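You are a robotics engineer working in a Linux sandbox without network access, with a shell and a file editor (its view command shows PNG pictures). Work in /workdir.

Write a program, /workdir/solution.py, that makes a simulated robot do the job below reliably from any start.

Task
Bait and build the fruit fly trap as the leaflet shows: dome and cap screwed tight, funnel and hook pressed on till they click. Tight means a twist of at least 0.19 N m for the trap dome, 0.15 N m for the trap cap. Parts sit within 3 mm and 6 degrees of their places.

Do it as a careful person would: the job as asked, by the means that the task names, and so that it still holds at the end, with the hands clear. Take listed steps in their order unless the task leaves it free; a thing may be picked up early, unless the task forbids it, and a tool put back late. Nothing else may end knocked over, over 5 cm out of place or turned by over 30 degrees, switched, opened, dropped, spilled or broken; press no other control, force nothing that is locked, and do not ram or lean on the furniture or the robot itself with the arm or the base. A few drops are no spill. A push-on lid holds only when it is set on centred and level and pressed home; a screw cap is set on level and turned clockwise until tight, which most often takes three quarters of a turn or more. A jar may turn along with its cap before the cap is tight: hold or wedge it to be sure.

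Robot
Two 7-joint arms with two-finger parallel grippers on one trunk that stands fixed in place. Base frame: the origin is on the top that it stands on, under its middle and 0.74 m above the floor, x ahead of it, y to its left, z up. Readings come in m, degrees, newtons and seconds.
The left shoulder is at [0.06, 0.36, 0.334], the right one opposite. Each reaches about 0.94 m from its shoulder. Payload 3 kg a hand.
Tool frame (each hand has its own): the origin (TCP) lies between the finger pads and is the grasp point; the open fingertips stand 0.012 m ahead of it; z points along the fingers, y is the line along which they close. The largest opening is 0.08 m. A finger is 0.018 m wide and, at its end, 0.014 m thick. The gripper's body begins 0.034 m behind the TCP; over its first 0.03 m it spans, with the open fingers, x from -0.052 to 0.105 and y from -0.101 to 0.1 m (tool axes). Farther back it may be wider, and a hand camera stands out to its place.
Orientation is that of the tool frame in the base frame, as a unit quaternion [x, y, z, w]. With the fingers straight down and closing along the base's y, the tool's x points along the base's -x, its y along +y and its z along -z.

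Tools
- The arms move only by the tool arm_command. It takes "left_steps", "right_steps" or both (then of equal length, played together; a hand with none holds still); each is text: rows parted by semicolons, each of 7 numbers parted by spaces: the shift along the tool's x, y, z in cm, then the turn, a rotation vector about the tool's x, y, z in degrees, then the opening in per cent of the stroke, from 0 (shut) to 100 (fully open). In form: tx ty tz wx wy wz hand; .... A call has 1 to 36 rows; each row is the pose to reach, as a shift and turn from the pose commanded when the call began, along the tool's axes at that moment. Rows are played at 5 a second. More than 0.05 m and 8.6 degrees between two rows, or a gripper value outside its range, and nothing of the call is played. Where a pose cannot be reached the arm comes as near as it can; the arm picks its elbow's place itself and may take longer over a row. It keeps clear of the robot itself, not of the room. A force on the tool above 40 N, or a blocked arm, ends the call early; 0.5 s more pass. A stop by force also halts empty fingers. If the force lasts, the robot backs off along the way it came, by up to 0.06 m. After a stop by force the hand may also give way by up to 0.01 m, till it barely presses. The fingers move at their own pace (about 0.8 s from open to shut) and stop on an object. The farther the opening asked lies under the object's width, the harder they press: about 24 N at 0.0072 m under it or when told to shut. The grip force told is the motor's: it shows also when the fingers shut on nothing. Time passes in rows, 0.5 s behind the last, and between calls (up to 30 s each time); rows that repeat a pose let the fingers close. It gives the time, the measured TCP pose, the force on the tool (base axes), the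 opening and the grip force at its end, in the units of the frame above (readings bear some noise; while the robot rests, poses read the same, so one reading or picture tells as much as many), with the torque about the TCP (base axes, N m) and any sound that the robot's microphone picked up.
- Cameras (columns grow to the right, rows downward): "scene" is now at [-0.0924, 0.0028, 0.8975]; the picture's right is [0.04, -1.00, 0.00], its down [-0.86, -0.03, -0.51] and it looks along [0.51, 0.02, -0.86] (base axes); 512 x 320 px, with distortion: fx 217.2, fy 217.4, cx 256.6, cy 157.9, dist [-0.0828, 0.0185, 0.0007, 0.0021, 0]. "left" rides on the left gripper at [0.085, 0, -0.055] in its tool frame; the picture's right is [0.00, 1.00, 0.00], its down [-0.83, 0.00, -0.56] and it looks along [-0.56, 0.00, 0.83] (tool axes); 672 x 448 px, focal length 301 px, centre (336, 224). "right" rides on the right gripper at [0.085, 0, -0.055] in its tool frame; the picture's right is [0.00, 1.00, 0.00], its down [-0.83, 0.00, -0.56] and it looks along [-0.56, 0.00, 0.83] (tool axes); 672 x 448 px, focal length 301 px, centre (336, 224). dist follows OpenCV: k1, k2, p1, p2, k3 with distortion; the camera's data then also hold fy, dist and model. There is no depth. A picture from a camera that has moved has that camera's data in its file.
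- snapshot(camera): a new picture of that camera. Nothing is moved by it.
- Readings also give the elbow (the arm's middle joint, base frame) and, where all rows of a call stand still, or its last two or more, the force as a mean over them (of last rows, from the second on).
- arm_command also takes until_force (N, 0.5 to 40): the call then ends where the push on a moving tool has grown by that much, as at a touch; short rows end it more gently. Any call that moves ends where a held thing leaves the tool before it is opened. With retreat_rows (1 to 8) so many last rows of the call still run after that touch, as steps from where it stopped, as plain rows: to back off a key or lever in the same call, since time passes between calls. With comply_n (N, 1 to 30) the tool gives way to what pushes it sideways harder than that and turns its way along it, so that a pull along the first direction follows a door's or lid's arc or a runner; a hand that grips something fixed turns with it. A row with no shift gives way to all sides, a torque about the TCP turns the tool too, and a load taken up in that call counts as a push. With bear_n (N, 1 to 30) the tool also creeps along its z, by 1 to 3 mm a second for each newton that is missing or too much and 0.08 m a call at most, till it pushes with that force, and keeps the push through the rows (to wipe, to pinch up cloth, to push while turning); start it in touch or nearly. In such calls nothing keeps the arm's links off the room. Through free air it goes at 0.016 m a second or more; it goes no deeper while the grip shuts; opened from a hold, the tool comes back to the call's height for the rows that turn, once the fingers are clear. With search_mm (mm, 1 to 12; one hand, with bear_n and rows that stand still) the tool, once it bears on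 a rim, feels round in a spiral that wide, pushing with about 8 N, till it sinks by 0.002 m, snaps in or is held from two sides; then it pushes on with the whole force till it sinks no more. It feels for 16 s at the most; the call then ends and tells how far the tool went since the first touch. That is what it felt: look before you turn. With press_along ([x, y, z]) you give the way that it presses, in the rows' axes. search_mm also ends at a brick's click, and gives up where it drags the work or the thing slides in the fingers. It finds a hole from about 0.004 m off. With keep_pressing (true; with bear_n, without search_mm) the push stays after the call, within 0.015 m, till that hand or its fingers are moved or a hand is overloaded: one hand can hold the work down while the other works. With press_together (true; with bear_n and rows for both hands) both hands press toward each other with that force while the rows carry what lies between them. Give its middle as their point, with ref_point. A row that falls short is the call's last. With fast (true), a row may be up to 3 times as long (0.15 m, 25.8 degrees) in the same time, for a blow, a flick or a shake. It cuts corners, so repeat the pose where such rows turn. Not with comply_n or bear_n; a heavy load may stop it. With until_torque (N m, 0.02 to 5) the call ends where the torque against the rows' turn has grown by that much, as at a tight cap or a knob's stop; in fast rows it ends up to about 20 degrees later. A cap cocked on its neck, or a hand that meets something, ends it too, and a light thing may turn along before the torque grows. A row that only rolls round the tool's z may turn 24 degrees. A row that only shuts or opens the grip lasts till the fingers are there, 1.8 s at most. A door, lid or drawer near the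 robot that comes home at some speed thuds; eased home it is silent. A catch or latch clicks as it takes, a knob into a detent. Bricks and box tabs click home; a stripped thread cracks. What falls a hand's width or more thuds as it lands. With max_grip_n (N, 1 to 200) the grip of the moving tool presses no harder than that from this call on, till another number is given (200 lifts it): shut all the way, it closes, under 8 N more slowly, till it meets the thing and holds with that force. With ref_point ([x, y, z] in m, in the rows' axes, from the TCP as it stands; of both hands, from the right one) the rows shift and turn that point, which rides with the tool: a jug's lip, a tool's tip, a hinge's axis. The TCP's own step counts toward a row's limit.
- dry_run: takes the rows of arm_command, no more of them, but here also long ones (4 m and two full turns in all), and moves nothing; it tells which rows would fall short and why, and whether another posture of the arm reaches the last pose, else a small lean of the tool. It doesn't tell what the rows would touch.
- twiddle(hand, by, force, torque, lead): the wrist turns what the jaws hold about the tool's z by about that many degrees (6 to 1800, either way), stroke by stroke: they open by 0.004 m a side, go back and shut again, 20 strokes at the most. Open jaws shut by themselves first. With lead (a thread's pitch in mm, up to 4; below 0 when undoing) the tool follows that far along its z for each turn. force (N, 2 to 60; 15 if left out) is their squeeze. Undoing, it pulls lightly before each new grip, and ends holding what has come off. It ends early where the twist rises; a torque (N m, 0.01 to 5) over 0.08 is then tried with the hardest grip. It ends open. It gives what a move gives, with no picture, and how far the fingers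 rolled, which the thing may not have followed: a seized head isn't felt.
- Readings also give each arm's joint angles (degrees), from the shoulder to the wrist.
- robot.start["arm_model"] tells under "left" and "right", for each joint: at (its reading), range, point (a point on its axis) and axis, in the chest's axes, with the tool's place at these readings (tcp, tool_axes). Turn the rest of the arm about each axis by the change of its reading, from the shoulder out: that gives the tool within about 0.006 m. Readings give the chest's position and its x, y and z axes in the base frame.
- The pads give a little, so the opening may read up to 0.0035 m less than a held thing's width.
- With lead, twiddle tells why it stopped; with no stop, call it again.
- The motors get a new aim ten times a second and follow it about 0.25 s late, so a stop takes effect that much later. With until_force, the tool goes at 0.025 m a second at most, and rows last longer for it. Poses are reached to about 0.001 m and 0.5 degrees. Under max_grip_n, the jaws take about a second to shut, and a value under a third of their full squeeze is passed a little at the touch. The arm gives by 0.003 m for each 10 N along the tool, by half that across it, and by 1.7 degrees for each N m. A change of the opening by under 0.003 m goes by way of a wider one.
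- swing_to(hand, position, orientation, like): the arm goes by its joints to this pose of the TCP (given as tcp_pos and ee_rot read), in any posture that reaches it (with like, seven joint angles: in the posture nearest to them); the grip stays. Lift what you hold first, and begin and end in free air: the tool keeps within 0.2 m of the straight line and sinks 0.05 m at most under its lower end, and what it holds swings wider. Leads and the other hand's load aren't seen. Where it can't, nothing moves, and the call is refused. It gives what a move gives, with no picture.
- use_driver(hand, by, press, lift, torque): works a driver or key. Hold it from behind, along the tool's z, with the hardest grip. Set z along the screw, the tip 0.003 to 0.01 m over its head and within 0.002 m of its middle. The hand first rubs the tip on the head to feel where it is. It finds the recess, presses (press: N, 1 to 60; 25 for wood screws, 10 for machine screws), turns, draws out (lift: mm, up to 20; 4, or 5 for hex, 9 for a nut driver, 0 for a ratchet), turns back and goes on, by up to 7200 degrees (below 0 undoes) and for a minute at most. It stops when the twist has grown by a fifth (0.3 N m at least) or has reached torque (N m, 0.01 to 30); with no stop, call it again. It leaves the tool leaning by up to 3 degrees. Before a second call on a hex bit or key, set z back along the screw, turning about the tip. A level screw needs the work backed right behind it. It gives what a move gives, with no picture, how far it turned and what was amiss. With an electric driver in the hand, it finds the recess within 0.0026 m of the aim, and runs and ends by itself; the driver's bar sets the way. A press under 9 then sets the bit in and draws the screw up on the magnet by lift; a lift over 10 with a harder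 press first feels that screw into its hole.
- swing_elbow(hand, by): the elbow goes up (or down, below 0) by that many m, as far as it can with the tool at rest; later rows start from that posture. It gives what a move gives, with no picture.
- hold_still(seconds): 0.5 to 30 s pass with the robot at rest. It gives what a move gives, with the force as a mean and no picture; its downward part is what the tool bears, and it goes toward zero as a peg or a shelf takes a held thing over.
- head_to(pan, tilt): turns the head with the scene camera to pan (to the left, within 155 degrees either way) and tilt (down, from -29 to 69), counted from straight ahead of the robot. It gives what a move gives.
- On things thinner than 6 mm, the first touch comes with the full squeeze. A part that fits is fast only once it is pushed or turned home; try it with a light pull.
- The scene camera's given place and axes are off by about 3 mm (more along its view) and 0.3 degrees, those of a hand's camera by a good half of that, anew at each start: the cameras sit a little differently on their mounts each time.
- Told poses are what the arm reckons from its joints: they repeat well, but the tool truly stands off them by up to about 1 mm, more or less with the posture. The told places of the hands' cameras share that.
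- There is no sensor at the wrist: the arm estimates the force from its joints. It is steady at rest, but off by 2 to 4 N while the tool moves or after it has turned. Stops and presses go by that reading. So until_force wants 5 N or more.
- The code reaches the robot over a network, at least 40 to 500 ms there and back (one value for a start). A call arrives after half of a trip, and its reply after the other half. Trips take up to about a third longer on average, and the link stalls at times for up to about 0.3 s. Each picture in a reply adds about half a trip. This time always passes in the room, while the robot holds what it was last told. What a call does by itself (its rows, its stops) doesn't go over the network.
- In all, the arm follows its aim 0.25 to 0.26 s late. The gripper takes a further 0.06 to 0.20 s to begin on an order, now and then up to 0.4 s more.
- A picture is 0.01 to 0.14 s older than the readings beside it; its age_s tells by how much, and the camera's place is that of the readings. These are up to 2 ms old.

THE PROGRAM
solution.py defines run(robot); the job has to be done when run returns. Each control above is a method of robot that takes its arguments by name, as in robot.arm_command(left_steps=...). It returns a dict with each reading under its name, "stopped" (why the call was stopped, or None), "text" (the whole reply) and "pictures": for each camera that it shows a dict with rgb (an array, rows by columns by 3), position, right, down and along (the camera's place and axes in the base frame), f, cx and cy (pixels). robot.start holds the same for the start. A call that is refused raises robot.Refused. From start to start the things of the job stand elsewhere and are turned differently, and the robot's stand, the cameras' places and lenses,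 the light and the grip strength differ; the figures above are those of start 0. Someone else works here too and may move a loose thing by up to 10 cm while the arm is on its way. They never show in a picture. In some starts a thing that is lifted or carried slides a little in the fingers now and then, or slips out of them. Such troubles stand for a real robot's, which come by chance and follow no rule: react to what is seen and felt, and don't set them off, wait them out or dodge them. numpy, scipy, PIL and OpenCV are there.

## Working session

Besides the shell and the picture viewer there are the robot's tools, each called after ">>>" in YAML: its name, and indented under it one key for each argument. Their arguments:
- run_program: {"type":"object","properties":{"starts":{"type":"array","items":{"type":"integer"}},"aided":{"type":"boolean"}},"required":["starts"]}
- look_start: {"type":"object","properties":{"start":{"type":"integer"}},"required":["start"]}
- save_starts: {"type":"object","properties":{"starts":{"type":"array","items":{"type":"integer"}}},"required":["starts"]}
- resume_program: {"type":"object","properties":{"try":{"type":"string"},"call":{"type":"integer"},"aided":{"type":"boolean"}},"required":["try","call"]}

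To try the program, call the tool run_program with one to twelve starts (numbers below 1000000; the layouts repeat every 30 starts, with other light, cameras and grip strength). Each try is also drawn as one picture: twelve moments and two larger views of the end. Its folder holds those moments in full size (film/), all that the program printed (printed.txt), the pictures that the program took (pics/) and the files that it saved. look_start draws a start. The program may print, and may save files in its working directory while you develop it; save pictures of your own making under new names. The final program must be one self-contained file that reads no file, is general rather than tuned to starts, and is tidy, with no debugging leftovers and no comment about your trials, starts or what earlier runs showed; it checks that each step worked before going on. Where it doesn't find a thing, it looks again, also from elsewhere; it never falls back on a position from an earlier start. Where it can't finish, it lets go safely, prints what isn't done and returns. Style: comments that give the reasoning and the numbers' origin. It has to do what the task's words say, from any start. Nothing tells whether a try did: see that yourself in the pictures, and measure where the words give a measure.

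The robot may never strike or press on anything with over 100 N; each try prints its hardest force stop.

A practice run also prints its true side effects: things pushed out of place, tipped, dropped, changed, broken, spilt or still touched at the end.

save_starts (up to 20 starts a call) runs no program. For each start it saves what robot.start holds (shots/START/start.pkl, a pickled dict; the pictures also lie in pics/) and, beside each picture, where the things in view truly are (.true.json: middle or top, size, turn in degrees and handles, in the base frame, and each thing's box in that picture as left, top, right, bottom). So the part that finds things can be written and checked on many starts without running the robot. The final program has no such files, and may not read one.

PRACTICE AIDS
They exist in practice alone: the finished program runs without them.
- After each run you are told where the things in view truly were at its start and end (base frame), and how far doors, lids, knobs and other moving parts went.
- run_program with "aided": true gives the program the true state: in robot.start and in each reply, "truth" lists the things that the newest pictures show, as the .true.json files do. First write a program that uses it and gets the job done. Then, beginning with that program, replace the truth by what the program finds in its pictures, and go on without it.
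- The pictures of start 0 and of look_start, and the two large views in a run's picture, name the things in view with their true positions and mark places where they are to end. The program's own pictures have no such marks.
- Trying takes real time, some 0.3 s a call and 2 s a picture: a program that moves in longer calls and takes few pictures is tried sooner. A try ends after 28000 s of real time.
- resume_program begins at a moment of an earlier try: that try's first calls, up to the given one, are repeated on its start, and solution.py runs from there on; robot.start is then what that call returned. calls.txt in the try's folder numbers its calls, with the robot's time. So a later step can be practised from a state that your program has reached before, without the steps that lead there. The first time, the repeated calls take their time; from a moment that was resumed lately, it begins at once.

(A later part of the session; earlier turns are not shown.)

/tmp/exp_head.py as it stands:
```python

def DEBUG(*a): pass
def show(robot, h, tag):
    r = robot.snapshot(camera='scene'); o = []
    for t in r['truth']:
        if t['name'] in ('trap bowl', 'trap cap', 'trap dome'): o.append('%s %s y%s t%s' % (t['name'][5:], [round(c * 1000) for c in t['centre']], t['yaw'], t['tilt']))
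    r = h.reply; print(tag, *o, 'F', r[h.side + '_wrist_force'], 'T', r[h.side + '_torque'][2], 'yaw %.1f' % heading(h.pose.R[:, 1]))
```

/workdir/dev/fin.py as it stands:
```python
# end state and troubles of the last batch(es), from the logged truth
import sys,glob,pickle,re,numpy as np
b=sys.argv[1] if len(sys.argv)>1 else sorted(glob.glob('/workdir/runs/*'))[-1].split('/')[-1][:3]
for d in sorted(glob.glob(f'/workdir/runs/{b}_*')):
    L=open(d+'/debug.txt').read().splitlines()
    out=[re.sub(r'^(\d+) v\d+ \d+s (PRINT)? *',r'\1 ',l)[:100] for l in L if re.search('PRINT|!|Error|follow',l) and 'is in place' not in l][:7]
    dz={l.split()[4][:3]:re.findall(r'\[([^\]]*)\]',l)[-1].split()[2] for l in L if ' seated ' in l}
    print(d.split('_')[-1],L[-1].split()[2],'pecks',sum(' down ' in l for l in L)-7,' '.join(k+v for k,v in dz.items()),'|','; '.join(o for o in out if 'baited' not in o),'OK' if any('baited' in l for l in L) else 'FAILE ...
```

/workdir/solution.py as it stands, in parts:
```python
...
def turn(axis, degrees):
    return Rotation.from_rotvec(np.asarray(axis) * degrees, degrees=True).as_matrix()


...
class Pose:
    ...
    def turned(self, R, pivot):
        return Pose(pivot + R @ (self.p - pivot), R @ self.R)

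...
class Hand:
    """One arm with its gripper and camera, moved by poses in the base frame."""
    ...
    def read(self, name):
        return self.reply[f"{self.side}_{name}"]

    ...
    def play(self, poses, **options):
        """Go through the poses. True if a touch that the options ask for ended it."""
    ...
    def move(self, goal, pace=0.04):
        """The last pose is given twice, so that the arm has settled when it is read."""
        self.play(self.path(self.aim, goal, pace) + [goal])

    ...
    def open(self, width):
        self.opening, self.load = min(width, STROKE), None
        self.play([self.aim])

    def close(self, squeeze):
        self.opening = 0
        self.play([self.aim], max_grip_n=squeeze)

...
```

>>> run_program:
  starts: [77,79,86,87,88,89,90,91,92,93,94,95]
  aided: true

```text
start 77: the program ran to its end; ended at 758 s after 454 calls; force stops 0; side effects: none; picture: runs/040_start77/film.png
truly, at the start (base frame, m): yeast tablet middle [0.405, 0.2, 0.017], turned -90.0 degrees; lure basket middle [0.305, -0.11, 0.033], turned -90.0 degrees; lure stick middle [0.405, -0.11, 0.031], turned -90.0 degrees; entry funnel middle [0.305, 0.2, 0.026], turned -90.0 degrees; trap dome middle [0.385, 0.33, 0.052], turned -90.0 degrees; trap cap middle [0.325, -0.21, 0.027], turned -90.0 degrees; hanging hook middle [0.425, -0.23, 0.051], turned -90.0 degrees; fly trap leaflet middle [0.641, 0.006, 0.133], turned -89.0 degrees; trap bowl middle [0.345, 0.04, 0.033], turned -90.0 degrees; fly trap board middle [0.345, 0.04, 0.01], turned -90.0 degrees
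truly, at the end (base frame, m): yeast tablet middle [0.309, 0.039, 0.021], turned -75.0 degrees; entry funnel middle [0.345, 0.04, 0.044], turned -90.0 degrees; trap dome middle [0.345, 0.04, 0.094], turned 0.0 degrees; trap cap middle [0.345, 0.04, 0.147], turned 180.0 degrees; hanging hook middle [0.345, 0.04, 0.197], turned -91.0 degrees; folded orange t-shirt middle [0.344, 0.658, 0.029], turned -89.0 degrees; folded orange t-shirt middle [0.338, 0.663, 0.01], turned -91.0 degrees; orange t-shirt middle [0.644, 0.674, 0.05], its own corners (two of the hem, then the upper outer ends) [[0.741, 0.631, 0.006], [0.709, 0.649, 0.005], [0.74, 0.714, 0.034], [0.739, 0.7, 0.008]], the middle of its top edge [0.587, 0.694, 0.085], 12% lying open; laundry tub middle [0.639, 0.68, 0.04], turned -90.0 degrees

start 79: the program ran to its end; ended at 749 s after 422 calls; force stops 0; side effects: none; picture: runs/040_start79/film.png
truly, at the start (base frame, m): yeast tablet middle [0.405, 0.2, 0.017], turned -90.0 degrees; lure basket middle [0.305, -0.11, 0.033], turned -90.0 degrees; lure stick middle [0.405, -0.11, 0.031], turned -90.0 degrees; entry funnel middle [0.305, 0.2, 0.026], turned -90.0 degrees; trap dome middle [0.385, 0.33, 0.052], turned -90.0 degrees; trap cap middle [0.325, -0.21, 0.027], turned -90.0 degrees; hanging hook middle [0.425, -0.23, 0.051], turned -90.0 degrees; fly trap leaflet middle [0.64, 0.009, 0.133], turned -91.0 degrees; trap bowl middle [0.345, 0.04, 0.033], turned -90.0 degrees; fly trap board middle [0.345, 0.04, 0.01], turned -90.0 degrees
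truly, at the end (base frame, m): yeast tablet middle [0.31, 0.041, 0.021], turned -73.0 degrees; entry funnel middle [0.345, 0.041, 0.044], turned -91.0 degrees; trap dome middle [0.345, 0.041, 0.094], turned -1.0 degrees; trap cap middle [0.345, 0.041, 0.147], turned 179.0 degrees; hanging hook middle [0.345, 0.041, 0.197], turned -91.0 degrees; folded orange t-shirt middle [0.344, 0.658, 0.029], turned -89.0 degrees; folded orange t-shirt middle [0.338, 0.663, 0.01], turned -91.0 degrees; orange t-shirt middle [0.644, 0.674, 0.05], its own corners (two of the hem, then the upper outer ends) [[0.741, 0.631, 0.006], [0.709, 0.649, 0.005], [0.74, 0.714, 0.034], [0.739, 0.7, 0.008]], the middle of its top edge [0.587, 0.694, 0.085], 12% lying open; laundry tub middle [0.639, 0.68, 0.04], turned -90.0 degrees

start 86: the program ran to its end; ended at 607 s after 365 calls; force stops 0; side effects: none; picture: runs/040_start86/film.png
truly, at the start (base frame, m): yeast tablet middle [0.405, 0.2, 0.017], turned -90.0 degrees; lure basket middle [0.305, -0.11, 0.033], turned -90.0 degrees; lure stick middle [0.405, -0.11, 0.031], turned -90.0 degrees; entry funnel middle [0.305, 0.2, 0.026], turned -90.0 degrees; trap dome middle [0.385, 0.33, 0.052], turned -90.0 degrees; trap cap middle [0.325, -0.21, 0.027], turned -90.0 degrees; hanging hook middle [0.425, -0.23, 0.051], turned -90.0 degrees; fly trap leaflet middle [0.635, 0.04, 0.133], turned -90.0 degrees
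truly, at the end (base frame, m): yeast tablet middle [0.31, 0.04, 0.021], turned -76.0 degrees; entry funnel middle [0.345, 0.04, 0.044], turned -90.0 degrees; trap dome middle [0.345, 0.04, 0.094], turned -1.0 degrees; trap cap middle [0.345, 0.04, 0.147], turned 180.0 degrees; hanging hook middle [0.345, 0.04, 0.197], turned -91.0 degrees; folded orange t-shirt middle [0.343, 0.658, 0.029], turned -89.0 degrees; folded orange t-shirt middle [0.337, 0.663, 0.01], turned -91.0 degrees; orange t-shirt middle [0.643, 0.674, 0.05], its own corners (two of the hem, then the upper outer ends) [[0.74, 0.632, 0.006], [0.709, 0.65, 0.005], [0.74, 0.714, 0.034], [0.739, 0.7, 0.008]], the middle of its top edge [0.587, 0.695, 0.085], 12% lying open; laundry tub middle [0.639, 0.68, 0.04], turned -90.0 degrees

start 87: the program ran to its end; ended at 728 s after 425 calls; force stops 0; side effects: none; picture: runs/040_start87/film.png
truly, at the start (base frame, m): yeast tablet middle [0.405, 0.2, 0.017], turned -90.0 degrees; lure basket middle [0.305, -0.11, 0.033], turned -90.0 degrees; lure stick middle [0.405, -0.11, 0.031], turned -90.0 degrees; entry funnel middle [0.305, 0.2, 0.026], turned -90.0 degrees; trap dome middle [0.385, 0.33, 0.052], turned -90.0 degrees; trap cap middle [0.325, -0.21, 0.027], turned -90.0 degrees; hanging hook middle [0.425, -0.23, 0.051], turned -90.0 degrees; fly trap leaflet middle [0.635, 0.04, 0.133], turned -90.0 degrees; trap bowl middle [0.345, 0.04, 0.033], turned -90.0 degrees; fly trap board middle [0.345, 0.04, 0.01], turned -90.0 degrees
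truly, at the end (base frame, m): yeast tablet middle [0.31, 0.04, 0.021], turned -73.0 degrees; entry funnel middle [0.345, 0.041, 0.044], turned -90.0 degrees; trap dome middle [0.345, 0.041, 0.094], turned -1.0 degrees; trap cap middle [0.345, 0.041, 0.147], turned -178.0 degrees; hanging hook middle [0.345, 0.041, 0.197], turned -91.0 degrees; folded orange t-shirt middle [0.343, 0.658, 0.029], turned -89.0 degrees; folded orange t-shirt middle [0.337, 0.663, 0.01], turned -91.0 degrees; orange t-shirt middle [0.643, 0.674, 0.05], its own corners (two of the hem, then the upper outer ends) [[0.74, 0.632, 0.006], [0.709, 0.65, 0.005], [0.74, 0.714, 0.034], [0.739, 0.7, 0.008]], the middle of its top edge [0.587, 0.695, 0.085], 12% lying open; laundry tub middle [0.639, 0.68, 0.04], turned -90.0 degrees

start 88: the program ran to its end; ended at 969 s after 525 calls; force stops 0; side effects: none; picture: runs/040_start88/film.png
truly, at the start (base frame, m): lure basket middle [0.305, -0.11, 0.033], turned -90.0 degrees; lure stick middle [0.405, -0.11, 0.031], turned -90.0 degrees; entry funnel middle [0.305, 0.2, 0.026], turned -90.0 degrees; trap dome middle [0.385, 0.33, 0.052], turned -90.0 degrees; trap cap middle [0.325, -0.21, 0.027], turned -90.0 degrees; hanging hook middle [0.425, -0.23, 0.051], turned -90.0 degrees; fly trap leaflet middle [0.635, 0.04, 0.133], turned -90.0 degrees; trap bowl middle [0.345, 0.04, 0.033], turned -90.0 degrees; fly trap board middle [0.345, 0.04, 0.01], turned -90.0 degrees
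truly, at the end (base frame, m): yeast tablet middle [0.308, 0.041, 0.021], turned -75.0 degrees; entry funnel middle [0.345, 0.041, 0.044], turned -90.0 degrees; trap dome middle [0.345, 0.041, 0.094], turned -59.0 degrees; trap cap middle [0.345, 0.041, 0.147], turned 179.0 degrees; hanging hook middle [0.345, 0.041, 0.197], turned -90.0 degrees; folded orange t-shirt middle [0.343, 0.658, 0.029], turned -89.0 degrees; folded orange t-shirt middle [0.337, 0.663, 0.01], turned -91.0 degrees; orange t-shirt middle [0.643, 0.674, 0.05], its own corners (two of the hem, then the upper outer ends) [[0.74, 0.632, 0.006], [0.709, 0.65, 0.005], [0.74, 0.714, 0.034], [0.739, 0.7, 0.008]], the middle of its top edge [0.587, 0.695, 0.085], 12% lying open; laundry tub middle [0.639, 0.68, 0.04], turned -90.0 degrees

start 89: the program ran to its end; ended at 625 s after 373 calls; force stops 0; side effects: none; picture: runs/040_start89/film.png
truly, at the start (base frame, m): lure basket middle [0.305, -0.11, 0.033], turned -90.0 degrees; lure stick middle [0.405, -0.11, 0.031], turned -90.0 degrees; entry funnel middle [0.305, 0.2, 0.026], turned -90.0 degrees; trap dome middle [0.385, 0.33, 0.052], turned -90.0 degrees; trap cap middle [0.325, -0.21, 0.027], turned -90.0 degrees; hanging hook middle [0.425, -0.23, 0.051], turned -90.0 degrees; fly trap leaflet middle [0.635, 0.04, 0.133], turned -90.0 degrees; trap bowl middle [0.345, 0.04, 0.033], turned -90.0 degrees; fly trap board middle [0.345, 0.04, 0.01], turned -90.0 degrees
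truly, at the end (base frame, m): yeast tablet middle [0.31, 0.04, 0.021], turned -77.0 degrees; entry funnel middle [0.345, 0.041, 0.044], turned -90.0 degrees; trap dome middle [0.345, 0.041, 0.094], turned 0.0 degrees; trap cap middle [0.345, 0.041, 0.147], turned 178.0 degrees; hanging hook middle [0.345, 0.041, 0.197], turned -90.0 degrees; folded orange t-shirt middle [0.344, 0.658, 0.029], turned -89.0 degrees; folded orange t-shirt middle [0.338, 0.663, 0.01], turned -91.0 degrees; orange t-shirt middle [0.644, 0.674, 0.05], its own corners (two of the hem, then the upper outer ends) [[0.741, 0.631, 0.006], [0.709, 0.649, 0.005], [0.74, 0.714, 0.034], [0.739, 0.7, 0.008]], the middle of its top edge [0.587, 0.694, 0.085], 12% lying open; laundry tub middle [0.639, 0.68, 0.04], turned -90.0 degrees

start 90: the program ran to its end; ended at 845 s after 497 calls; force stops 0; side effects: none; picture: runs/040_start90/film.png
truly, at the start (base frame, m): lure basket middle [0.305, -0.11, 0.033], turned -90.0 degrees; lure stick middle [0.405, -0.11, 0.031], turned -90.0 degrees; entry funnel middle [0.305, 0.2, 0.026], turned -90.0 degrees; trap dome middle [0.385, 0.33, 0.052], turned -90.0 degrees; trap cap middle [0.325, -0.21, 0.027], turned -90.0 degrees; hanging hook middle [0.425, -0.23, 0.051], turned -90.0 degrees; fly trap leaflet middle [0.645, 0.033, 0.133], turned -90.0 degrees; trap bowl middle [0.345, 0.04, 0.033], turned -90.0 degrees; fly trap board middle [0.345, 0.04, 0.01], turned -90.0 degrees; orange t-shirt middle [0.643, 0.674, 0.05], its own corners (two of the hem, then the upper outer ends) [[0.74, 0.632, 0.006], [0.709, 0.65, 0.005], [0.74, 0.714, 0.034], [0.739, 0.7, 0.008]], the middle of its top edge [0.587, 0.695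, 0.085], 12% lying open
truly, at the end (base frame, m): yeast tablet middle [0.31, 0.041, 0.021], turned -159.0 degrees; entry funnel middle [0.345, 0.041, 0.044], turned -105.0 degrees; trap dome middle [0.345, 0.041, 0.094], turned 0.0 degrees; trap cap middle [0.345, 0.041, 0.147], turned 178.0 degrees; hanging hook middle [0.345, 0.041, 0.197], turned -91.0 degrees; folded orange t-shirt middle [0.343, 0.658, 0.029], turned -89.0 degrees; folded orange t-shirt middle [0.337, 0.663, 0.01], turned -91.0 degrees; orange t-shirt middle [0.643, 0.674, 0.05], its own corners (two of the hem, then the upper outer ends) [[0.74, 0.632, 0.006], [0.709, 0.65, 0.005], [0.74, 0.714, 0.034], [0.739, 0.7, 0.008]], the middle of its top edge [0.587, 0.695, 0.085], 12% lying open; laundry tub middle [0.639, 0.68, 0.04], turned -90.0 degrees

start 91: the program ran to its end; ended at 866 s after 408 calls; force stops 0; side effects: none; picture: runs/040_start91/film.png
truly, at the start (base frame, m): yeast tablet middle [0.405, 0.2, 0.017], turned -90.0 degrees; lure basket middle [0.305, -0.11, 0.033], turned -90.0 degrees; lure stick middle [0.405, -0.11, 0.031], turned -90.0 degrees; entry funnel middle [0.305, 0.2, 0.026], turned -90.0 degrees; trap dome middle [0.385, 0.33, 0.052], turned -90.0 degrees; trap cap middle [0.325, -0.21, 0.027], turned -90.0 degrees; hanging hook middle [0.425, -0.23, 0.051], turned -90.0 degrees; fly trap leaflet middle [0.643, 0.047, 0.133], turned -91.0 degrees; trap bowl middle [0.345, 0.04, 0.033], turned -90.0 degrees; fly trap board middle [0.345, 0.04, 0.01], turned -90.0 degrees; orange t-shirt middle [0.643, 0.674, 0.05], its own corners (two of the hem, then the upper outer ends) [[0.74, 0.632, 0.006], [0.709, 0.65, 0.005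], [0.74, 0.714, 0.034], [0.739, 0.7, 0.008]], the middle of its top edge [0.587, 0.695, 0.085], 12% lying open
truly, at the end (base frame, m): yeast tablet middle [0.31, 0.04, 0.021], turned -80.0 degrees; entry funnel middle [0.345, 0.041, 0.044], turned -90.0 degrees; trap dome middle [0.345, 0.041, 0.094], turned -1.0 degrees; trap cap middle [0.345, 0.041, 0.147], turned 176.0 degrees; hanging hook middle [0.345, 0.041, 0.197], turned -91.0 degrees; folded orange t-shirt middle [0.343, 0.658, 0.029], turned -89.0 degrees; folded orange t-shirt middle [0.337, 0.663, 0.01], turned -91.0 degrees; orange t-shirt middle [0.643, 0.674, 0.05], its own corners (two of the hem, then the upper outer ends) [[0.74, 0.632, 0.006], [0.709, 0.65, 0.005], [0.74, 0.714, 0.034], [0.739, 0.7, 0.008]], the middle of its top edge [0.587, 0.695, 0.085], 12% lying open; laundry tub middle [0.639, 0.68, 0.04], turned -90.0 degrees

start 92: the program ran to its end; ended at 755 s after 418 calls; force stops 0; side effects: none; picture: runs/040_start92/film.png
truly, at the start (base frame, m): yeast tablet middle [0.405, 0.2, 0.017], turned -90.0 degrees; lure basket middle [0.305, -0.11, 0.033], turned -90.0 degrees; lure stick middle [0.405, -0.11, 0.031], turned -90.0 degrees; entry funnel middle [0.305, 0.2, 0.026], turned -90.0 degrees; trap dome middle [0.385, 0.33, 0.052], turned -90.0 degrees; trap cap middle [0.325, -0.21, 0.027], turned -90.0 degrees; hanging hook middle [0.425, -0.23, 0.051], turned -90.0 degrees; fly trap leaflet middle [0.639, 0.041, 0.133], turned -89.0 degrees; trap bowl middle [0.345, 0.04, 0.033], turned -90.0 degrees; fly trap board middle [0.345, 0.04, 0.01], turned -90.0 degrees
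truly, at the end (base frame, m): yeast tablet middle [0.308, 0.04, 0.021], turned -73.0 degrees; entry funnel middle [0.345, 0.04, 0.044], turned -91.0 degrees; trap dome middle [0.345, 0.04, 0.094], turned -1.0 degrees; trap cap middle [0.345, 0.04, 0.147], turned 85.0 degrees; hanging hook middle [0.345, 0.04, 0.197], turned -90.0 degrees; folded orange t-shirt middle [0.343, 0.658, 0.029], turned -89.0 degrees; folded orange t-shirt middle [0.337, 0.663, 0.01], turned -91.0 degrees; orange t-shirt middle [0.643, 0.674, 0.05], its own corners (two of the hem, then the upper outer ends) [[0.74, 0.632, 0.006], [0.709, 0.65, 0.005], [0.74, 0.714, 0.034], [0.739, 0.7, 0.008]], the middle of its top edge [0.587, 0.695, 0.085], 12% lying open; laundry tub middle [0.639, 0.68, 0.04], turned -90.0 degrees

start 93: the program ran to its end; ended at 679 s after 416 calls; force stops 1, the hardest at 40 N; side effects: none; picture: runs/040_start93/film.png
truly, at the start (base frame, m): yeast tablet middle [0.405, 0.2, 0.017], turned -90.0 degrees; lure basket middle [0.305, -0.11, 0.033], turned -90.0 degrees; lure stick middle [0.405, -0.11, 0.031], turned -90.0 degrees; entry funnel middle [0.305, 0.2, 0.026], turned -90.0 degrees; trap dome middle [0.385, 0.33, 0.052], turned -90.0 degrees; trap cap middle [0.325, -0.21, 0.027], turned -90.0 degrees; hanging hook middle [0.425, -0.23, 0.051], turned -90.0 degrees; fly trap leaflet middle [0.641, 0.025, 0.133], turned -91.0 degrees; trap bowl middle [0.345, 0.04, 0.033], turned -90.0 degrees; fly trap board middle [0.345, 0.04, 0.01], turned -90.0 degrees
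truly, at the end (base frame, m): yeast tablet middle [0.309, 0.042, 0.021], turned -69.0 degrees; entry funnel middle [0.345, 0.041, 0.044], turned -90.0 degrees; trap dome middle [0.345, 0.041, 0.094], turned 0.0 degrees; trap cap middle [0.345, 0.041, 0.147], turned 180.0 degrees; hanging hook middle [0.345, 0.041, 0.197], turned -92.0 degrees; folded orange t-shirt middle [0.343, 0.658, 0.029], turned -89.0 degrees; folded orange t-shirt middle [0.337, 0.663, 0.01], turned -91.0 degrees; orange t-shirt middle [0.643, 0.674, 0.05], its own corners (two of the hem, then the upper outer ends) [[0.74, 0.632, 0.006], [0.709, 0.65, 0.005], [0.74, 0.714, 0.034], [0.739, 0.7, 0.008]], the middle of its top edge [0.587, 0.695, 0.085], 12% lying open; laundry tub middle [0.639, 0.68, 0.04], turned -90.0 degrees

start 94: the program ran to its end; ended at 667 s after 391 calls; force stops 0; side effects: none; picture: runs/040_start94/film.png
truly, at the start (base frame, m): yeast tablet middle [0.405, 0.2, 0.017], turned -90.0 degrees; lure basket middle [0.305, -0.11, 0.033], turned -90.0 degrees; lure stick middle [0.405, -0.11, 0.031], turned -90.0 degrees; entry funnel middle [0.305, 0.2, 0.026], turned -90.0 degrees; trap dome middle [0.385, 0.33, 0.052], turned -90.0 degrees; trap cap middle [0.325, -0.21, 0.027], turned -90.0 degrees; hanging hook middle [0.425, -0.23, 0.051], turned -90.0 degrees; fly trap leaflet middle [0.641, 0.029, 0.133], turned -89.0 degrees; trap bowl middle [0.345, 0.04, 0.033], turned -90.0 degrees; fly trap board middle [0.345, 0.04, 0.01], turned -90.0 degrees
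truly, at the end (base frame, m): yeast tablet middle [0.308, 0.039, 0.021], turned -76.0 degrees; entry funnel middle [0.345, 0.04, 0.044], turned -90.0 degrees; trap dome middle [0.345, 0.04, 0.094], turned -1.0 degrees; trap cap middle [0.345, 0.04, 0.147], turned 178.0 degrees; hanging hook middle [0.345, 0.04, 0.197], turned -92.0 degrees; folded orange t-shirt middle [0.344, 0.658, 0.029], turned -89.0 degrees; folded orange t-shirt middle [0.338, 0.663, 0.01], turned -91.0 degrees; orange t-shirt middle [0.644, 0.674, 0.05], its own corners (two of the hem, then the upper outer ends) [[0.741, 0.631, 0.006], [0.709, 0.649, 0.005], [0.74, 0.714, 0.034], [0.739, 0.7, 0.008]], the middle of its top edge [0.587, 0.694, 0.085], 12% lying open; laundry tub middle [0.639, 0.68, 0.04], turned -90.0 degrees

start 95: the program ran to its end; ended at 750 s after 400 calls; force stops 0; side effects: none; picture: runs/040_start95/film.png
truly, at the start (base frame, m): yeast tablet middle [0.405, 0.2, 0.017], turned -90.0 degrees; lure basket middle [0.305, -0.11, 0.033], turned -90.0 degrees; lure stick middle [0.405, -0.11, 0.031], turned -90.0 degrees; entry funnel middle [0.305, 0.2, 0.026], turned -90.0 degrees; trap dome middle [0.385, 0.33, 0.052], turned -90.0 degrees; trap cap middle [0.325, -0.21, 0.027], turned -90.0 degrees; hanging hook middle [0.425, -0.23, 0.051], turned -90.0 degrees; fly trap leaflet middle [0.64, 0.02, 0.133], turned -89.0 degrees; trap bowl middle [0.345, 0.04, 0.033], turned -90.0 degrees; fly trap board middle [0.345, 0.04, 0.01], turned -90.0 degrees
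truly, at the end (base frame, m): yeast tablet middle [0.309, 0.041, 0.021], turned -76.0 degrees; entry funnel middle [0.345, 0.041, 0.044], turned -90.0 degrees; trap dome middle [0.345, 0.041, 0.094], turned -1.0 degrees; trap cap middle [0.345, 0.041, 0.147], turned -174.0 degrees; hanging hook middle [0.345, 0.041, 0.197], turned -91.0 degrees; folded orange t-shirt middle [0.343, 0.658, 0.029], turned -89.0 degrees; folded orange t-shirt middle [0.337, 0.663, 0.01], turned -91.0 degrees; orange t-shirt middle [0.643, 0.674, 0.05], its own corners (two of the hem, then the upper outer ends) [[0.74, 0.632, 0.006], [0.709, 0.65, 0.005], [0.74, 0.714, 0.034], [0.739, 0.7, 0.008]], the middle of its top edge [0.587, 0.695, 0.085], 12% lying open; laundry tub middle [0.639, 0.68, 0.04], turned -90.0 degrees
```

```bash
cd /workdir/dev; python fin.py 040 | sed 's/fun.*hoo[^ ]* //' | cut -c1-330; for r in 77 79 87 88 90 91 92 93 95; do echo -n "$r: "; grep ' screw \|seated dome\|seated cap' ../runs/040_start$r/debug.txt | awk '{if($4=="screw") {if ($5>200) printf "%s:%s ", $5,$6} else printf "| "}' | sed 's/:0\./:./g; s/:-0\./:-./g'| cut -c1-300; done; n=$(grep -m1 '40 N' ../runs/040_start93/debug.txt | cut -d' ' -f1); awk -v n=$n '$1>=n-30 && $1<=n+60' ../runs/040_start93/debug.txt | grep -v ' dry \|scan\|unw' | cut -c1-150
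```

```text
start77 753s pecks 0 | 34 ! ['stopped in row 12 (right hand): the held thing left the tool; the commanded pose is now the m; 34 The funnel: the right arm stopped: stopped in row 12 (right hand): the held thing left the tool;  OK
start79 744s pecks 0 |  OK
start86 603s pecks 0 |  OK
start87 724s pecks 0 | 111 ! ['stopped in row 7 (left hand): the held thing left the tool; the commanded pose is now the me; 111 The dome: the left arm stopped: stopped in row 7 (left hand): the held thing left the tool; the  OK
start88 964s pecks 0 the right arm stopped: stopped in row 13 (right hand): the held thing left the tool; t OK
start89 621s pecks 0 |  OK
start90 840s pecks 0 | 29 The funnel: it is not between the fingers.; 112 ! ['stopped in row 13 (right hand): the held thing left the tool; the commanded pose is now the ; 112 The tablet: the right arm stopped: stopped in row 13 (right hand): the held thing left the tool; OK
start91 860s pecks 0 | 55 The tablet: it is not where it was. OK
start92 750s pecks 2 |  OK
start93 674s pecks 0 | 156 ! ['stopped in row 1 (left hand): the force on the tool passed its limit at 40 N (the readings a; 156 The dome: the left arm stopped: stopped in row 1 (left hand): the force on the tool passed its l OK
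start94 662s pecks 0 |  OK
start95 745s pecks 0 |  OK
77: 285:.30 300:.23 325:.33 | 285:.03 380:.03 475:.09 545:.19 595:.42 620:.33 | 
79: 285:.04 335:.45 360:.17 395:.21 410:-.11 435:.24 470:.12 485:-.03 510:.39 | 285:-.03 380:.04 475:.28 510:.23 | 
87: 285:.43 300:.12 325:.51 | 285:.00 380:.00 475:.19 545:.39 560:.66 | 
88: 285:.32 300:.24 325:.35 | 285:-.03 380:.00 475:.30 510:.09 525:.40 | 
90: 285:.28 300:.17 325:.47 | 285:-.03 380:-.07 475:.28 510:.21 525:.27 | 
91: 285:.30 300:.02 325:.38 | 285:-.04 380:.00 475:.42 510:.43 | 
92: 285:.15 335:.35 360:.14 395:.17 410:.03 435:.42 | 285:.12 380:-.09 475:.09 545:.25 560:.29 | 
93: 285:.33 300:.14 | 225:.39 | 285:.12 380:-.04 475:.22 545:.38 560:.43 | 
95: 285:.34 300:.10 325:.48 | 285:.05 380:.01 475:.16 545:.21 595:.40 620:.20 655:.45 | 
128 v21 220s screw 95 -0.03
136 v21 234s screw 190 0.11
144 v21 248s screw 285 0.33
152 v21 260s screw 300 0.14
156 v21 265s   ! ['stopped in row 1 (left hand): the force on the tool passed its limit at 40 N (the readings are from after the stop); the commanded 
156 v21 265s PRINT The dome: the left arm stopped: stopped in row 1 (left hand): the force on the tool passed its limit at 40 N (the readings are from
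168 v23 282s seated dome 0.64 [345.4  40.5  50.1] ERR[ 0.5 -0.5 -0. ] [0.2 0.2 0.1] 0.20
168 v23 282s guide bowl 0.00 [345.2  40.6   8.6] ERR[ 0.1 -0.5  0.6]
171 v24 289s over dome 0.65 [345.2  40.5  50.1] ERR[ 0.4 -0.6 -0. ] yaw -53.27 pitch 0.00 57.80
177 v25 297s at dome 0.53 [345.1  40.5  50.1] ERR[ 0.2 -0.6 -0. ] [-0.1 -0.   0. ]
178 v25 299s gap -0.40
182 v25 306s screw 95 0.64
190 v25 321s screw 190 0.31
198 v25 335s screw 225 0.39
210 v27 348s seated dome 0.61 [344.9  40.3  50.8] ERR[-0.  -0.7  0.7] [-0.2 -0.   0.8] 0.03
210 v27 348s PRINT The dome is in place.
210 v27 348s joints left [28.8, -5.9, 16.0, 147.5, 17.0, 42.0, 63.5]
210 v27 348s guide dome 0.61 [344.9  40.3  50.8] ERR[-0.  -0.7  0.7]
214 v28 354s over basket 0.81 [ 305.1 -110.4    8. ] ERR[ 0.1 -0.4  0. ] yaw 15.00 pitch 0.00 59.20
```

```bash
cd /workdir; grep 'screw\|over cap' runs/040_start95/debug.txt | tail -10 | cut -c1-120;  cat > /tmp/exp.py <<'EOF'
def run(robot):
    h = Hand(robot, 'left', []); h.opening = 0
    def see(tag):
        r = robot.snapshot(camera='left')
        print(tag, [(t['name'][5:], t['yaw'], t['tilt']) for t in r['truth'] if t['name'] in ('trap bowl', 'trap cap', 'trap dome')], h.read('wrist_force'), h.read('torque')[2], h.gap)
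        return r
    r = see('held'); print([t for t in r['truth'] if t['name'] == 'trap cap'])
    h.open(0.0486); see('open')
    h.move(h.aim.turned(turn(Z, 23), h.aim.p)); see('back')
    h.open(0.0586); see('wide')
    h.close(22); see('closed'); h.play([h.aim.turned(turn(Z, -a), h.aim.p) for a in range(4, 41, 4)]); see('again')
EOF
cat src/[1-5]*.py /tmp/exp_head.py /tmp/exp.py > solution.py
```

```text
238 v34 438s over cap 0.78 [ 325.1 -209.2    8. ] ERR[0.1 0.8 0. ] yaw 0.00 pitch 0.00 74.60
262 v36 481s screw 95 0.00
270 v36 497s screw 190 0.11
278 v36 512s screw 285 0.05
286 v36 529s screw 380 0.01
294 v36 545s screw 475 0.16
302 v36 562s screw 545 0.21
310 v36 577s screw 595 0.40
318 v36 591s screw 620 0.20
326 v36 604s screw 655 0.45
```

>>> resume_program:
  try: "040_start95"
  call: 324
  aided: true

```text
start 95: the program ran to its end; ended at 613 s after 11 calls; force stops 0; side effects: trap cap is still touched; picture: runs/041_start95/film.png
truly, at the start (base frame, m): yeast tablet middle [0.405, 0.2, 0.017], turned -90.0 degrees; lure basket middle [0.305, -0.11, 0.033], turned -90.0 degrees; lure stick middle [0.405, -0.11, 0.031], turned -90.0 degrees; entry funnel middle [0.305, 0.2, 0.026], turned -90.0 degrees; trap dome middle [0.385, 0.33, 0.052], turned -90.0 degrees; trap cap middle [0.325, -0.21, 0.027], turned -90.0 degrees; hanging hook middle [0.425, -0.23, 0.051], turned -90.0 degrees; fly trap leaflet middle [0.64, 0.02, 0.133], turned -89.0 degrees; trap bowl middle [0.345, 0.04, 0.033], turned -90.0 degrees; fly trap board middle [0.345, 0.04, 0.01], turned -90.0 degrees
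truly, at the end (base frame, m): yeast tablet middle [0.309, 0.041, 0.021], turned -76.0 degrees; lure basket middle [0.346, 0.041, 0.126], turned -92.0 degrees; lure stick middle [0.345, 0.042, 0.127], turned -93.0 degrees; entry funnel middle [0.345, 0.041, 0.044], turned -91.0 degrees; trap dome middle [0.345, 0.041, 0.095], turned -1.0 degrees; trap cap middle [0.345, 0.042, 0.148], turned -174.0 degrees; hanging hook middle [0.425, -0.23, 0.051], turned -90.0 degrees; trap bowl middle [0.345, 0.041, 0.033], turned -91.0 degrees; fly trap board middle [0.345, 0.04, 0.01], turned -90.0 degrees; fly trap leaflet middle [0.64, 0.02, 0.133], turned -89.0 degrees
held [('dome', -1.0, 1), ('cap', -174.0, 1), ('bowl', -91.0, 1)] [0.0, 0.6, -0.9] 0.32 0.0442
[{'name': 'trap cap', 'centre': [0.344, 0.042, 0.148], 'size': [0.045, 0.045, 0.038], 'yaw': -174.0, 'tilt': 1, 'foot_top_z': [0.129, 0.167]}]
open [('dome', -1.0, 0), ('cap', -174.0, 0), ('bowl', -90.0, 0)] [-0.9, 1.5, -1.4] -0.03 0.049
back [('dome', -1.0, 0), ('cap', -174.0, 0), ('bowl', -90.0, 0)] [0.4, -0.3, 0.7] -0.02 0.049
wide [('dome', -1.0, 0), ('cap', -174.0, 0), ('bowl', -90.0, 0)] [0.1, -0.6, 0.5] -0.07 0.0591
closed [('dome', -1.0, 0), ('cap', -174.0, 0), ('bowl', -90.0, 0)] [0.6, -0.4, 0.8] -0.07 0.044
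again [('dome', -1.0, 0), ('cap', -174.0, 0), ('bowl', -91.0, 0)] [-1.4, -2.4, 2.8] 0.21 0.0445
```

```bash
cd /workdir; cat /tmp/exp_head.py /tmp/exp.py; wc -l src/*.py; cat dev/mk.sh
```

```text
def DEBUG(*a): pass
def show(robot, h, tag):
    r = robot.snapshot(camera='scene'); o = []
    for t in r['truth']:
        if t['name'] in ('trap bowl', 'trap cap', 'trap dome'): o.append('%s %s y%s t%s' % (t['name'][5:], [round(c * 1000) for c in t['centre']], t['yaw'], t['tilt']))
    r = h.reply; print(tag, *o, 'F', r[h.side + '_wrist_force'], 'T', r[h.side + '_torque'][2], 'yaw %.1f' % heading(h.pose.R[:, 1]))
def run(robot):
    h = Hand(robot, 'left', []); h.opening = 0
    def see(tag):
        r = robot.snapshot(camera='left')
        print(tag, [(t['name'][5:], t['yaw'], t['tilt']) for t in r['truth'] if t['name'] in ('trap bowl', 'trap cap', 'trap dome')], h.read('wrist_force'), h.read('torque')[2], h.gap)
        return r
    r = see('held'); print([t for t in r['truth'] if t['name'] == 'trap cap'])
    h.open(0.0486); see('open')
    h.move(h.aim.turned(turn(Z, 23), h.aim.p)); see('back')
    h.open(0.0586); see('wide')
    h.close(22); see('closed'); h.play([h.aim.turned(turn(Z, -a), h.aim.p) for a in range(4, 41, 4)]); see('again')
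  103 src/10_head.py
  142 src/20_shapes.py
  346 src/30_vision.py
  184 src/40_hand.py
   97 src/50_bench.py
  694 src/60_job.py
 1566 total
cd /workdir; cat src/*.py "$@" dev/debug.py > solution.py; python -m py_compile solution.py
```

```bash
cd /workdir; python dev/fin.py 040 | cut -c1-220 | tail -30; cat src/10_head.py src/20_shapes.py
```

```text
start77 753s pecks 0 fun-0.7 tab1.2 dom0.4 bas0.2 sti2. cap0.7 hoo-0.1 | 34 ! ['stopped in row 12 (right hand): the held thing left the tool; the commanded pose is now the m; 34 The funnel: the right arm stopped: stopped
start79 744s pecks 0 fun0.6 tab0.3 dom0.3 bas0.3 sti0.6 cap0.4 hoo1.5 |  OK
start86 603s pecks 0 fun0.4 tab-0.1 dom0.3 bas0.1 sti0.9 cap0.4 hoo1.4 |  OK
start87 724s pecks 0 fun0.7 tab0.3 dom0.2 bas0.1 sti0.7 cap0.8 hoo-0.9 | 111 ! ['stopped in row 7 (left hand): the held thing left the tool; the commanded pose is now the me; 111 The dome: the left arm stopped: stopped i
start88 964s pecks 0 fun0.8 tab0.6 dom0.2 bas0.5 sti0.6 cap1. hoo-1. | 114 ! ['stopped in row 16 (left hand): the held thing left the tool; the commanded pose is now the m; 114 The dome: the left arm stopped: stopped in 
start89 621s pecks 0 fun0. tab0.3 dom0. bas0.1 sti0.4 cap0.4 hoo0.4 |  OK
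start90 840s pecks 0 fun0.7 tab0.2 dom0.5 bas0.5 sti0.1 cap0.7 hoo0.5 | 29 The funnel: it is not between the fingers.; 112 ! ['stopped in row 13 (right hand): the held thing left the tool; the commanded pose is now the ;
start91 860s pecks 0 fun0.1 tab0.5 dom0.4 bas0.2 sti0.7 cap0.2 hoo0.3 | 55 The tablet: it is not where it was. OK
start92 750s pecks 2 fun0.6 tab-0.6 dom0.2 bas0.3 sti0.7 cap0.8 hoo0.3 |  OK
start93 674s pecks 0 fun0.8 tab0.4 dom0.8 bas0.1 sti0.8 cap0.8 hoo1.3 | 156 ! ['stopped in row 1 (left hand): the force on the tool passed its limit at 40 N (the readings a; 156 The dome: the left arm stopped: stopped in
start94 662s pecks 0 fun0.1 tab0.1 dom0. bas0.4 sti0.5 cap0.1 hoo-0.6 |  OK
start95 745s pecks 0 fun1.1 tab0.1 dom-0.1 bas-0. sti-0. cap0.2 hoo1.3 |  OK
"""Bait and build the fruit fly trap."""
import re
from contextlib import suppress
from dataclasses import dataclass, replace
from itertools import cycle, product

import cv2
import numpy as np
from scipy.ndimage import distance_transform_edt, median_filter
from scipy.optimize import least_squares
from scipy.spatial import ConvexHull
from scipy.spatial.distance import cdist
from scipy.spatial.transform import Rotation

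MM = 0.001
X, Y, Z = np.eye(3)
BOARD = 8 * MM          # the board's top over the table


# ---------------------------------------------------------------- geometry

def unit(v):
    return v / np.maximum(np.linalg.norm(v, axis=-1, keepdims=True), 1e-12)


def flat(v):
    """The level part of a vector."""
    return np.asarray(v) * (1, 1, 0)


def length(v):
    return float(np.linalg.norm(v))


def heading(v):
    return float(np.degrees(np.arctan2(v[1], v[0])))


def wrap(degrees):
    return (degrees + 180) % 360 - 180


def turn(axis, degrees):
    return Rotation.from_rotvec(np.asarray(axis) * degrees, degrees=True).as_matrix()


def turn_vector(R):
    return Rotation.from_matrix(R).as_rotvec(degrees=True)


def angle(a, b):
    return float(np.degrees(np.arctan2(length(np.cross(a, b)), np.dot(a, b))))


def turn_onto(a, b):
    """The smallest turn that lays direction a on direction b."""
    return turn(unit(np.cross(a, b)), angle(a, b))


def lattice(step, *spans):
    """All shifts on a grid, for spans given as (direction, reach either way)."""
    shifts = np.zeros((1, 3))
    for direction, reach in spans:
        n = int(np.ceil(reach / step))
        line = np.outer(np.arange(-n, n + 1) * step, direction)
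        shifts = (shifts[:, None] + line).reshape(-1, 3)
    return shifts


class Pose:
    """A frame: origin p and axes R (as columns)."""

    def __init__(self, p=(0, 0, 0), R=np.eye(3)):
        self.p, self.R = np.array(p, float), np.array(R, float)

    def __matmul__(self, other):
        return Pose(self(other.p), self.R @ other.R)

    def __call__(self, points):
        return np.asarray(points) @ self.R.T + self.p

    def __add__(self, shift):
        return Pose(self.p + shift, self.R)

    def local(self, points):
        return (np.asarray(points) - self.p) @ self.R

    def inverse(self):
        return Pose(-self.p @ self.R, self.R.T)

    def at_height(self, z):
        return self + Z * (z - self.p[2])

    def turned(self, R, pivot):
        return Pose(pivot + R @ (self.p - pivot), R @ self.R)

    @property
    def axis(self):
        return self.R[:, 2]

    @property
    def tilt(self):
        return angle(self.axis, Z)


# ------------------------------------------------------------------ shapes

class Shape:
    """A turned part: its half section as (radius, height over its foot) in mm.

    The hook also has a wire, given by its middle line in the part's x-z plane.
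    """
    CELL, MARGIN = 0.25 * MM, 40 * MM
    WIRE = 2.5 * MM     # the wire's radius

    def __init__(self, name, colour, section, wire=(), reversible=False):
        self.name, self.colour = name, colour
        self.section = np.array(section, float) * MM
        self.wire = np.array([(x, 0, z) for x, z in wire], float).reshape(-1, 3) * MM
        self.radius = max([self.section[:, 0].max(), *(np.abs(self.wire[:, 0]) + self.WIRE)])
        self.height = max([self.section[:, 1].max(), *(self.wire[:, 2] + self.WIRE)])
        self.middle = Z * self.height / 2
        self.reversible = reversible        # alike at both ends
        # The distance from its surface, on a grid over radius and height; below zero inside.
        cells = np.round((self.section + (0, self.MARGIN)) / self.CELL).astype(np.int32)
        solid = np.zeros(cells.max(0)[::-1] + round(self.MARGIN / self.CELL), np.uint8)
        cv2.fillPoly(solid, [cells], 1)
        self.field = (distance_transform_edt(1 - solid) - distance_transform_edt(solid)) * self.CELL
        self.corners = np.vstack([ring(r, z, 24) for r, z in self.section]
                                 + [self.wire + s * self.WIRE * d for s in (-1, 1) for d in (X, Y, Z)])

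    def rests(self, standing):
        """The ways it can stand, or else lie, on a level surface, 20 degrees apart."""
        if len(self.wire):      # it lies on its body and on either side of its bow
            leans = [np.eye(3)] if standing else [turn(Y, 95) @ turn(Z, roll) for roll in (-90, 90)]
            return [turn(Z, yaw) @ lean for lean in leans for yaw in range(0, 360, 20)]
        if standing:
            return [np.eye(3)]
        hull = self.section[ConvexHull(self.section).vertices]
        tilts = [90 - np.degrees(np.arctan2(r1 - r0, z1 - z0))
                 for (r0, z0), (r1, z1) in zip(hull, np.roll(hull, -1, 0)) if z1 - z0 > 11 * MM]
        yaws = range(0, 180 if self.reversible else 360, 20)
        upside_down = [] if self.reversible else [turn(Y, 180)]
        return [turn(Z, yaw) @ turn(Y, tilt) for tilt in tilts for yaw in yaws] + upside_down

    def leans(self):
        """The ways it may lean on something: any, about 22 degrees apart; the long hook only a little."""
        if len(self.wire):
            return ([turn(way, 18) @ R for R in self.rests(True) for way in ring(1, 0, 8)]
                    + [turn(R[:, 0], lean) @ R for R in self.rests(False) for lean in (-18, 18)])
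        return [turn(Z, yaw) @ turn(Y, tilt) for tilt in range(0, 91 if self.reversible else 181, 22)
                for yaw in np.arange(0, 360, 22 / max(np.sin(np.radians(tilt)), 0.05))]

    def resting(self, R, spot, level=BOARD):
        """Its pose when turned by R with its middle over the spot, touching the surface."""
        pose = Pose(flat(spot - R @ self.middle), R)
        if len(self.wire) and pose.tilt < 1:    # the hook's holder keeps it 2 mm clear of the board
            level += 2 * MM
        return pose + Z * (level - pose(self.corners)[:, 2].min())

    def depth(self, points):
        """How far points (in the part's frame) lie inside its turned body; below zero outside."""
        rows, cols = self.field.shape
        col = np.minimum(np.hypot(points[..., 0], points[..., 1]) / self.CELL + 0.5, cols - 1)
        row = np.clip((points[..., 2] + self.MARGIN) / self.CELL + 0.5, 0, rows - 1)
        return -self.field[row.astype(int), col.astype(int)]

    def distance(self, points):
        """From the nearest of these points to the part, up to MARGIN."""
        nearest = -self.depth(points).max()
        if len(self.wire):
            nearest = min(nearest, cdist(points, self.wire[::3]).min() - self.WIRE)
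        return nearest

    def hides(self, points, eye):
        """Which points this part hides from the eye (all in the part's frame)."""
        if self.colour == "clear":
            return np.zeros(len(points), bool)
        rays = unit(eye - points)
        size = np.hypot(self.radius, self.height / 2)
        entry = np.maximum(((self.middle - points) * rays).sum(1) - size, 0)
        steps = entry[:, None] + np.arange(0, 2 * size, 1.2 * MM)
        # Half a millimetre of grace, so that an edge does not hide itself.
        return (self.depth(points[:, None] + steps[..., None] * rays[:, None]) > 0.6 * MM).any(1)

    def edges(self, eye, spacing):
        """Points and tangents of the creases and outlines that the eye sees."""
        points, tangents = [], []
        away, bearing = np.hypot(*eye[:2]) + 1e-9, np.arctan2(eye[1], eye[0])
        for (r0, z0), (r1, z1) in zip(self.section, np.roll(self.section, -1, 0)):
            if r0 > 0:
                circle = ring(r0, z0, int(np.clip(2 * np.pi * r0 / spacing, 10, 90)))
                points.append(circle)
                tangents.append(np.cross(Z, circle))
            if abs(z1 - z0) > MM and min(r0, r1) > 0:
                # A cone's outline runs where its surface is edge-on to the eye.
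                cosine = (r0 + (r1 - r0) * (eye[2] - z0) / (z1 - z0)) / away
                count = int(np.ceil(abs(z1 - z0) / spacing))
                share = (np.arange(count)[:, None] + 0.5) / count
                for side in (-1, 1) if abs(cosine) < 1 else ():
                    a = bearing + side * np.arccos(cosine)
                    out = np.array([np.cos(a), np.sin(a), 0])
                    line = (r1 - r0) * out + (z1 - z0) * Z
                    points.append(r0 * out + z0 * Z + share * line)
                    tangents.append(np.tile(line, (count, 1)))
        if len(self.wire):
            along = np.gradient(self.wire, axis=0)
            across = unit(np.cross(along, eye - self.wire)) * self.WIRE
            points += [self.wire + across, self.wire - across]
            tangents += [along, along]
        points, tangents = np.vstack(points), unit(np.vstack(tangents))
        seen = ~self.hides(points, eye)
        return points[seen], tangents[seen]


def ring(radius, height, count):
    a = np.arange(count) * 2 * np.pi / count
    return np.stack([radius * np.cos(a), radius * np.sin(a), np.full(count, height)], 1)


def hook_wire():
    """Up from the body, slantwise out to the bow, and round the bow to its open end."""
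    a = np.radians(np.arange(230, -41, -6))
    bow = np.stack([16 * np.cos(a), 63 + 16 * np.sin(a)], 1)
    return np.vstack([np.linspace((0, 32), (0, 42), 6), np.linspace((0, 42), bow[0], 8)[1:-1], bow])


# The sections are measured from close pictures of the parts.
BOWL = Shape("bowl", "yellow", [
    (13.7, 0), (54.5, 0), (54.5, 42), (52, 42), (52, 50), (49.4, 50), (49.4, 40), (51.7, 40), (51.7, 4),
    (20.3, 4), (20.3, 18), (16.9, 18), (16.9, 28), (13.7, 28)])
FUNNEL = Shape("funnel", "black", [(17.5, 0), (20.2, 0), (20.2, 13.4), (10.8, 36), (7.7, 36), (17.5, 12)])
TABLET = Shape("tablet", "speckled", [(0, 0), (8.1, 0), (9, 1), (9, 17), (8.1, 18), (0, 18)], reversible=True)
DOME = Shape("dome", "clear", [
    (52.5, 1), (55.8, 0), (55.9, 8.7), (52, 8.8), (50.9, 43.9), (18.9, 64), (18.9, 87.8), (16, 87.8), (15.4, 64)])
BASKET = Shape("basket", "green", [
    (0, 0), (13.3, 0), (14.4, 1.5), (14.4, 38), (18.3, 38), (18.3, 40), (14.6, 40), (14.6, 50), (12.3, 50),
    (11.3, 49), (11.3, 4), (0, 4)])
STICK = Shape("stick", "red", [(0, 0), (9.2, 0), (10.5, 1.5), (10.5, 43.5), (9, 45), (0, 45)], reversible=True)
CAP = Shape("cap", "green", [
    (19.5, 0), (22.3, 0), (22.4, 24.5), (20.7, 26), (7.8, 26), (7.8, 38), (5.1, 38), (3.7, 36.8), (3.7, 23),
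    (19.5, 23)])
HOOK = Shape("hook", "black", [(0, 0), (3.4, 0), (3.4, 10), (6.9, 10), (6.9, 29), (3, 32), (0, 32)], hook_wire())
FACE = Shape("tablet", "speckled", [(0, 17.5), (8.1, 17.5), (8.1, 18), (0, 18)])    # all that is lit in the well
WELL = Shape("well", "yellow", [(10.5, 0), (12.7, 0), (12.7, 6), (10.5, 6)])
```

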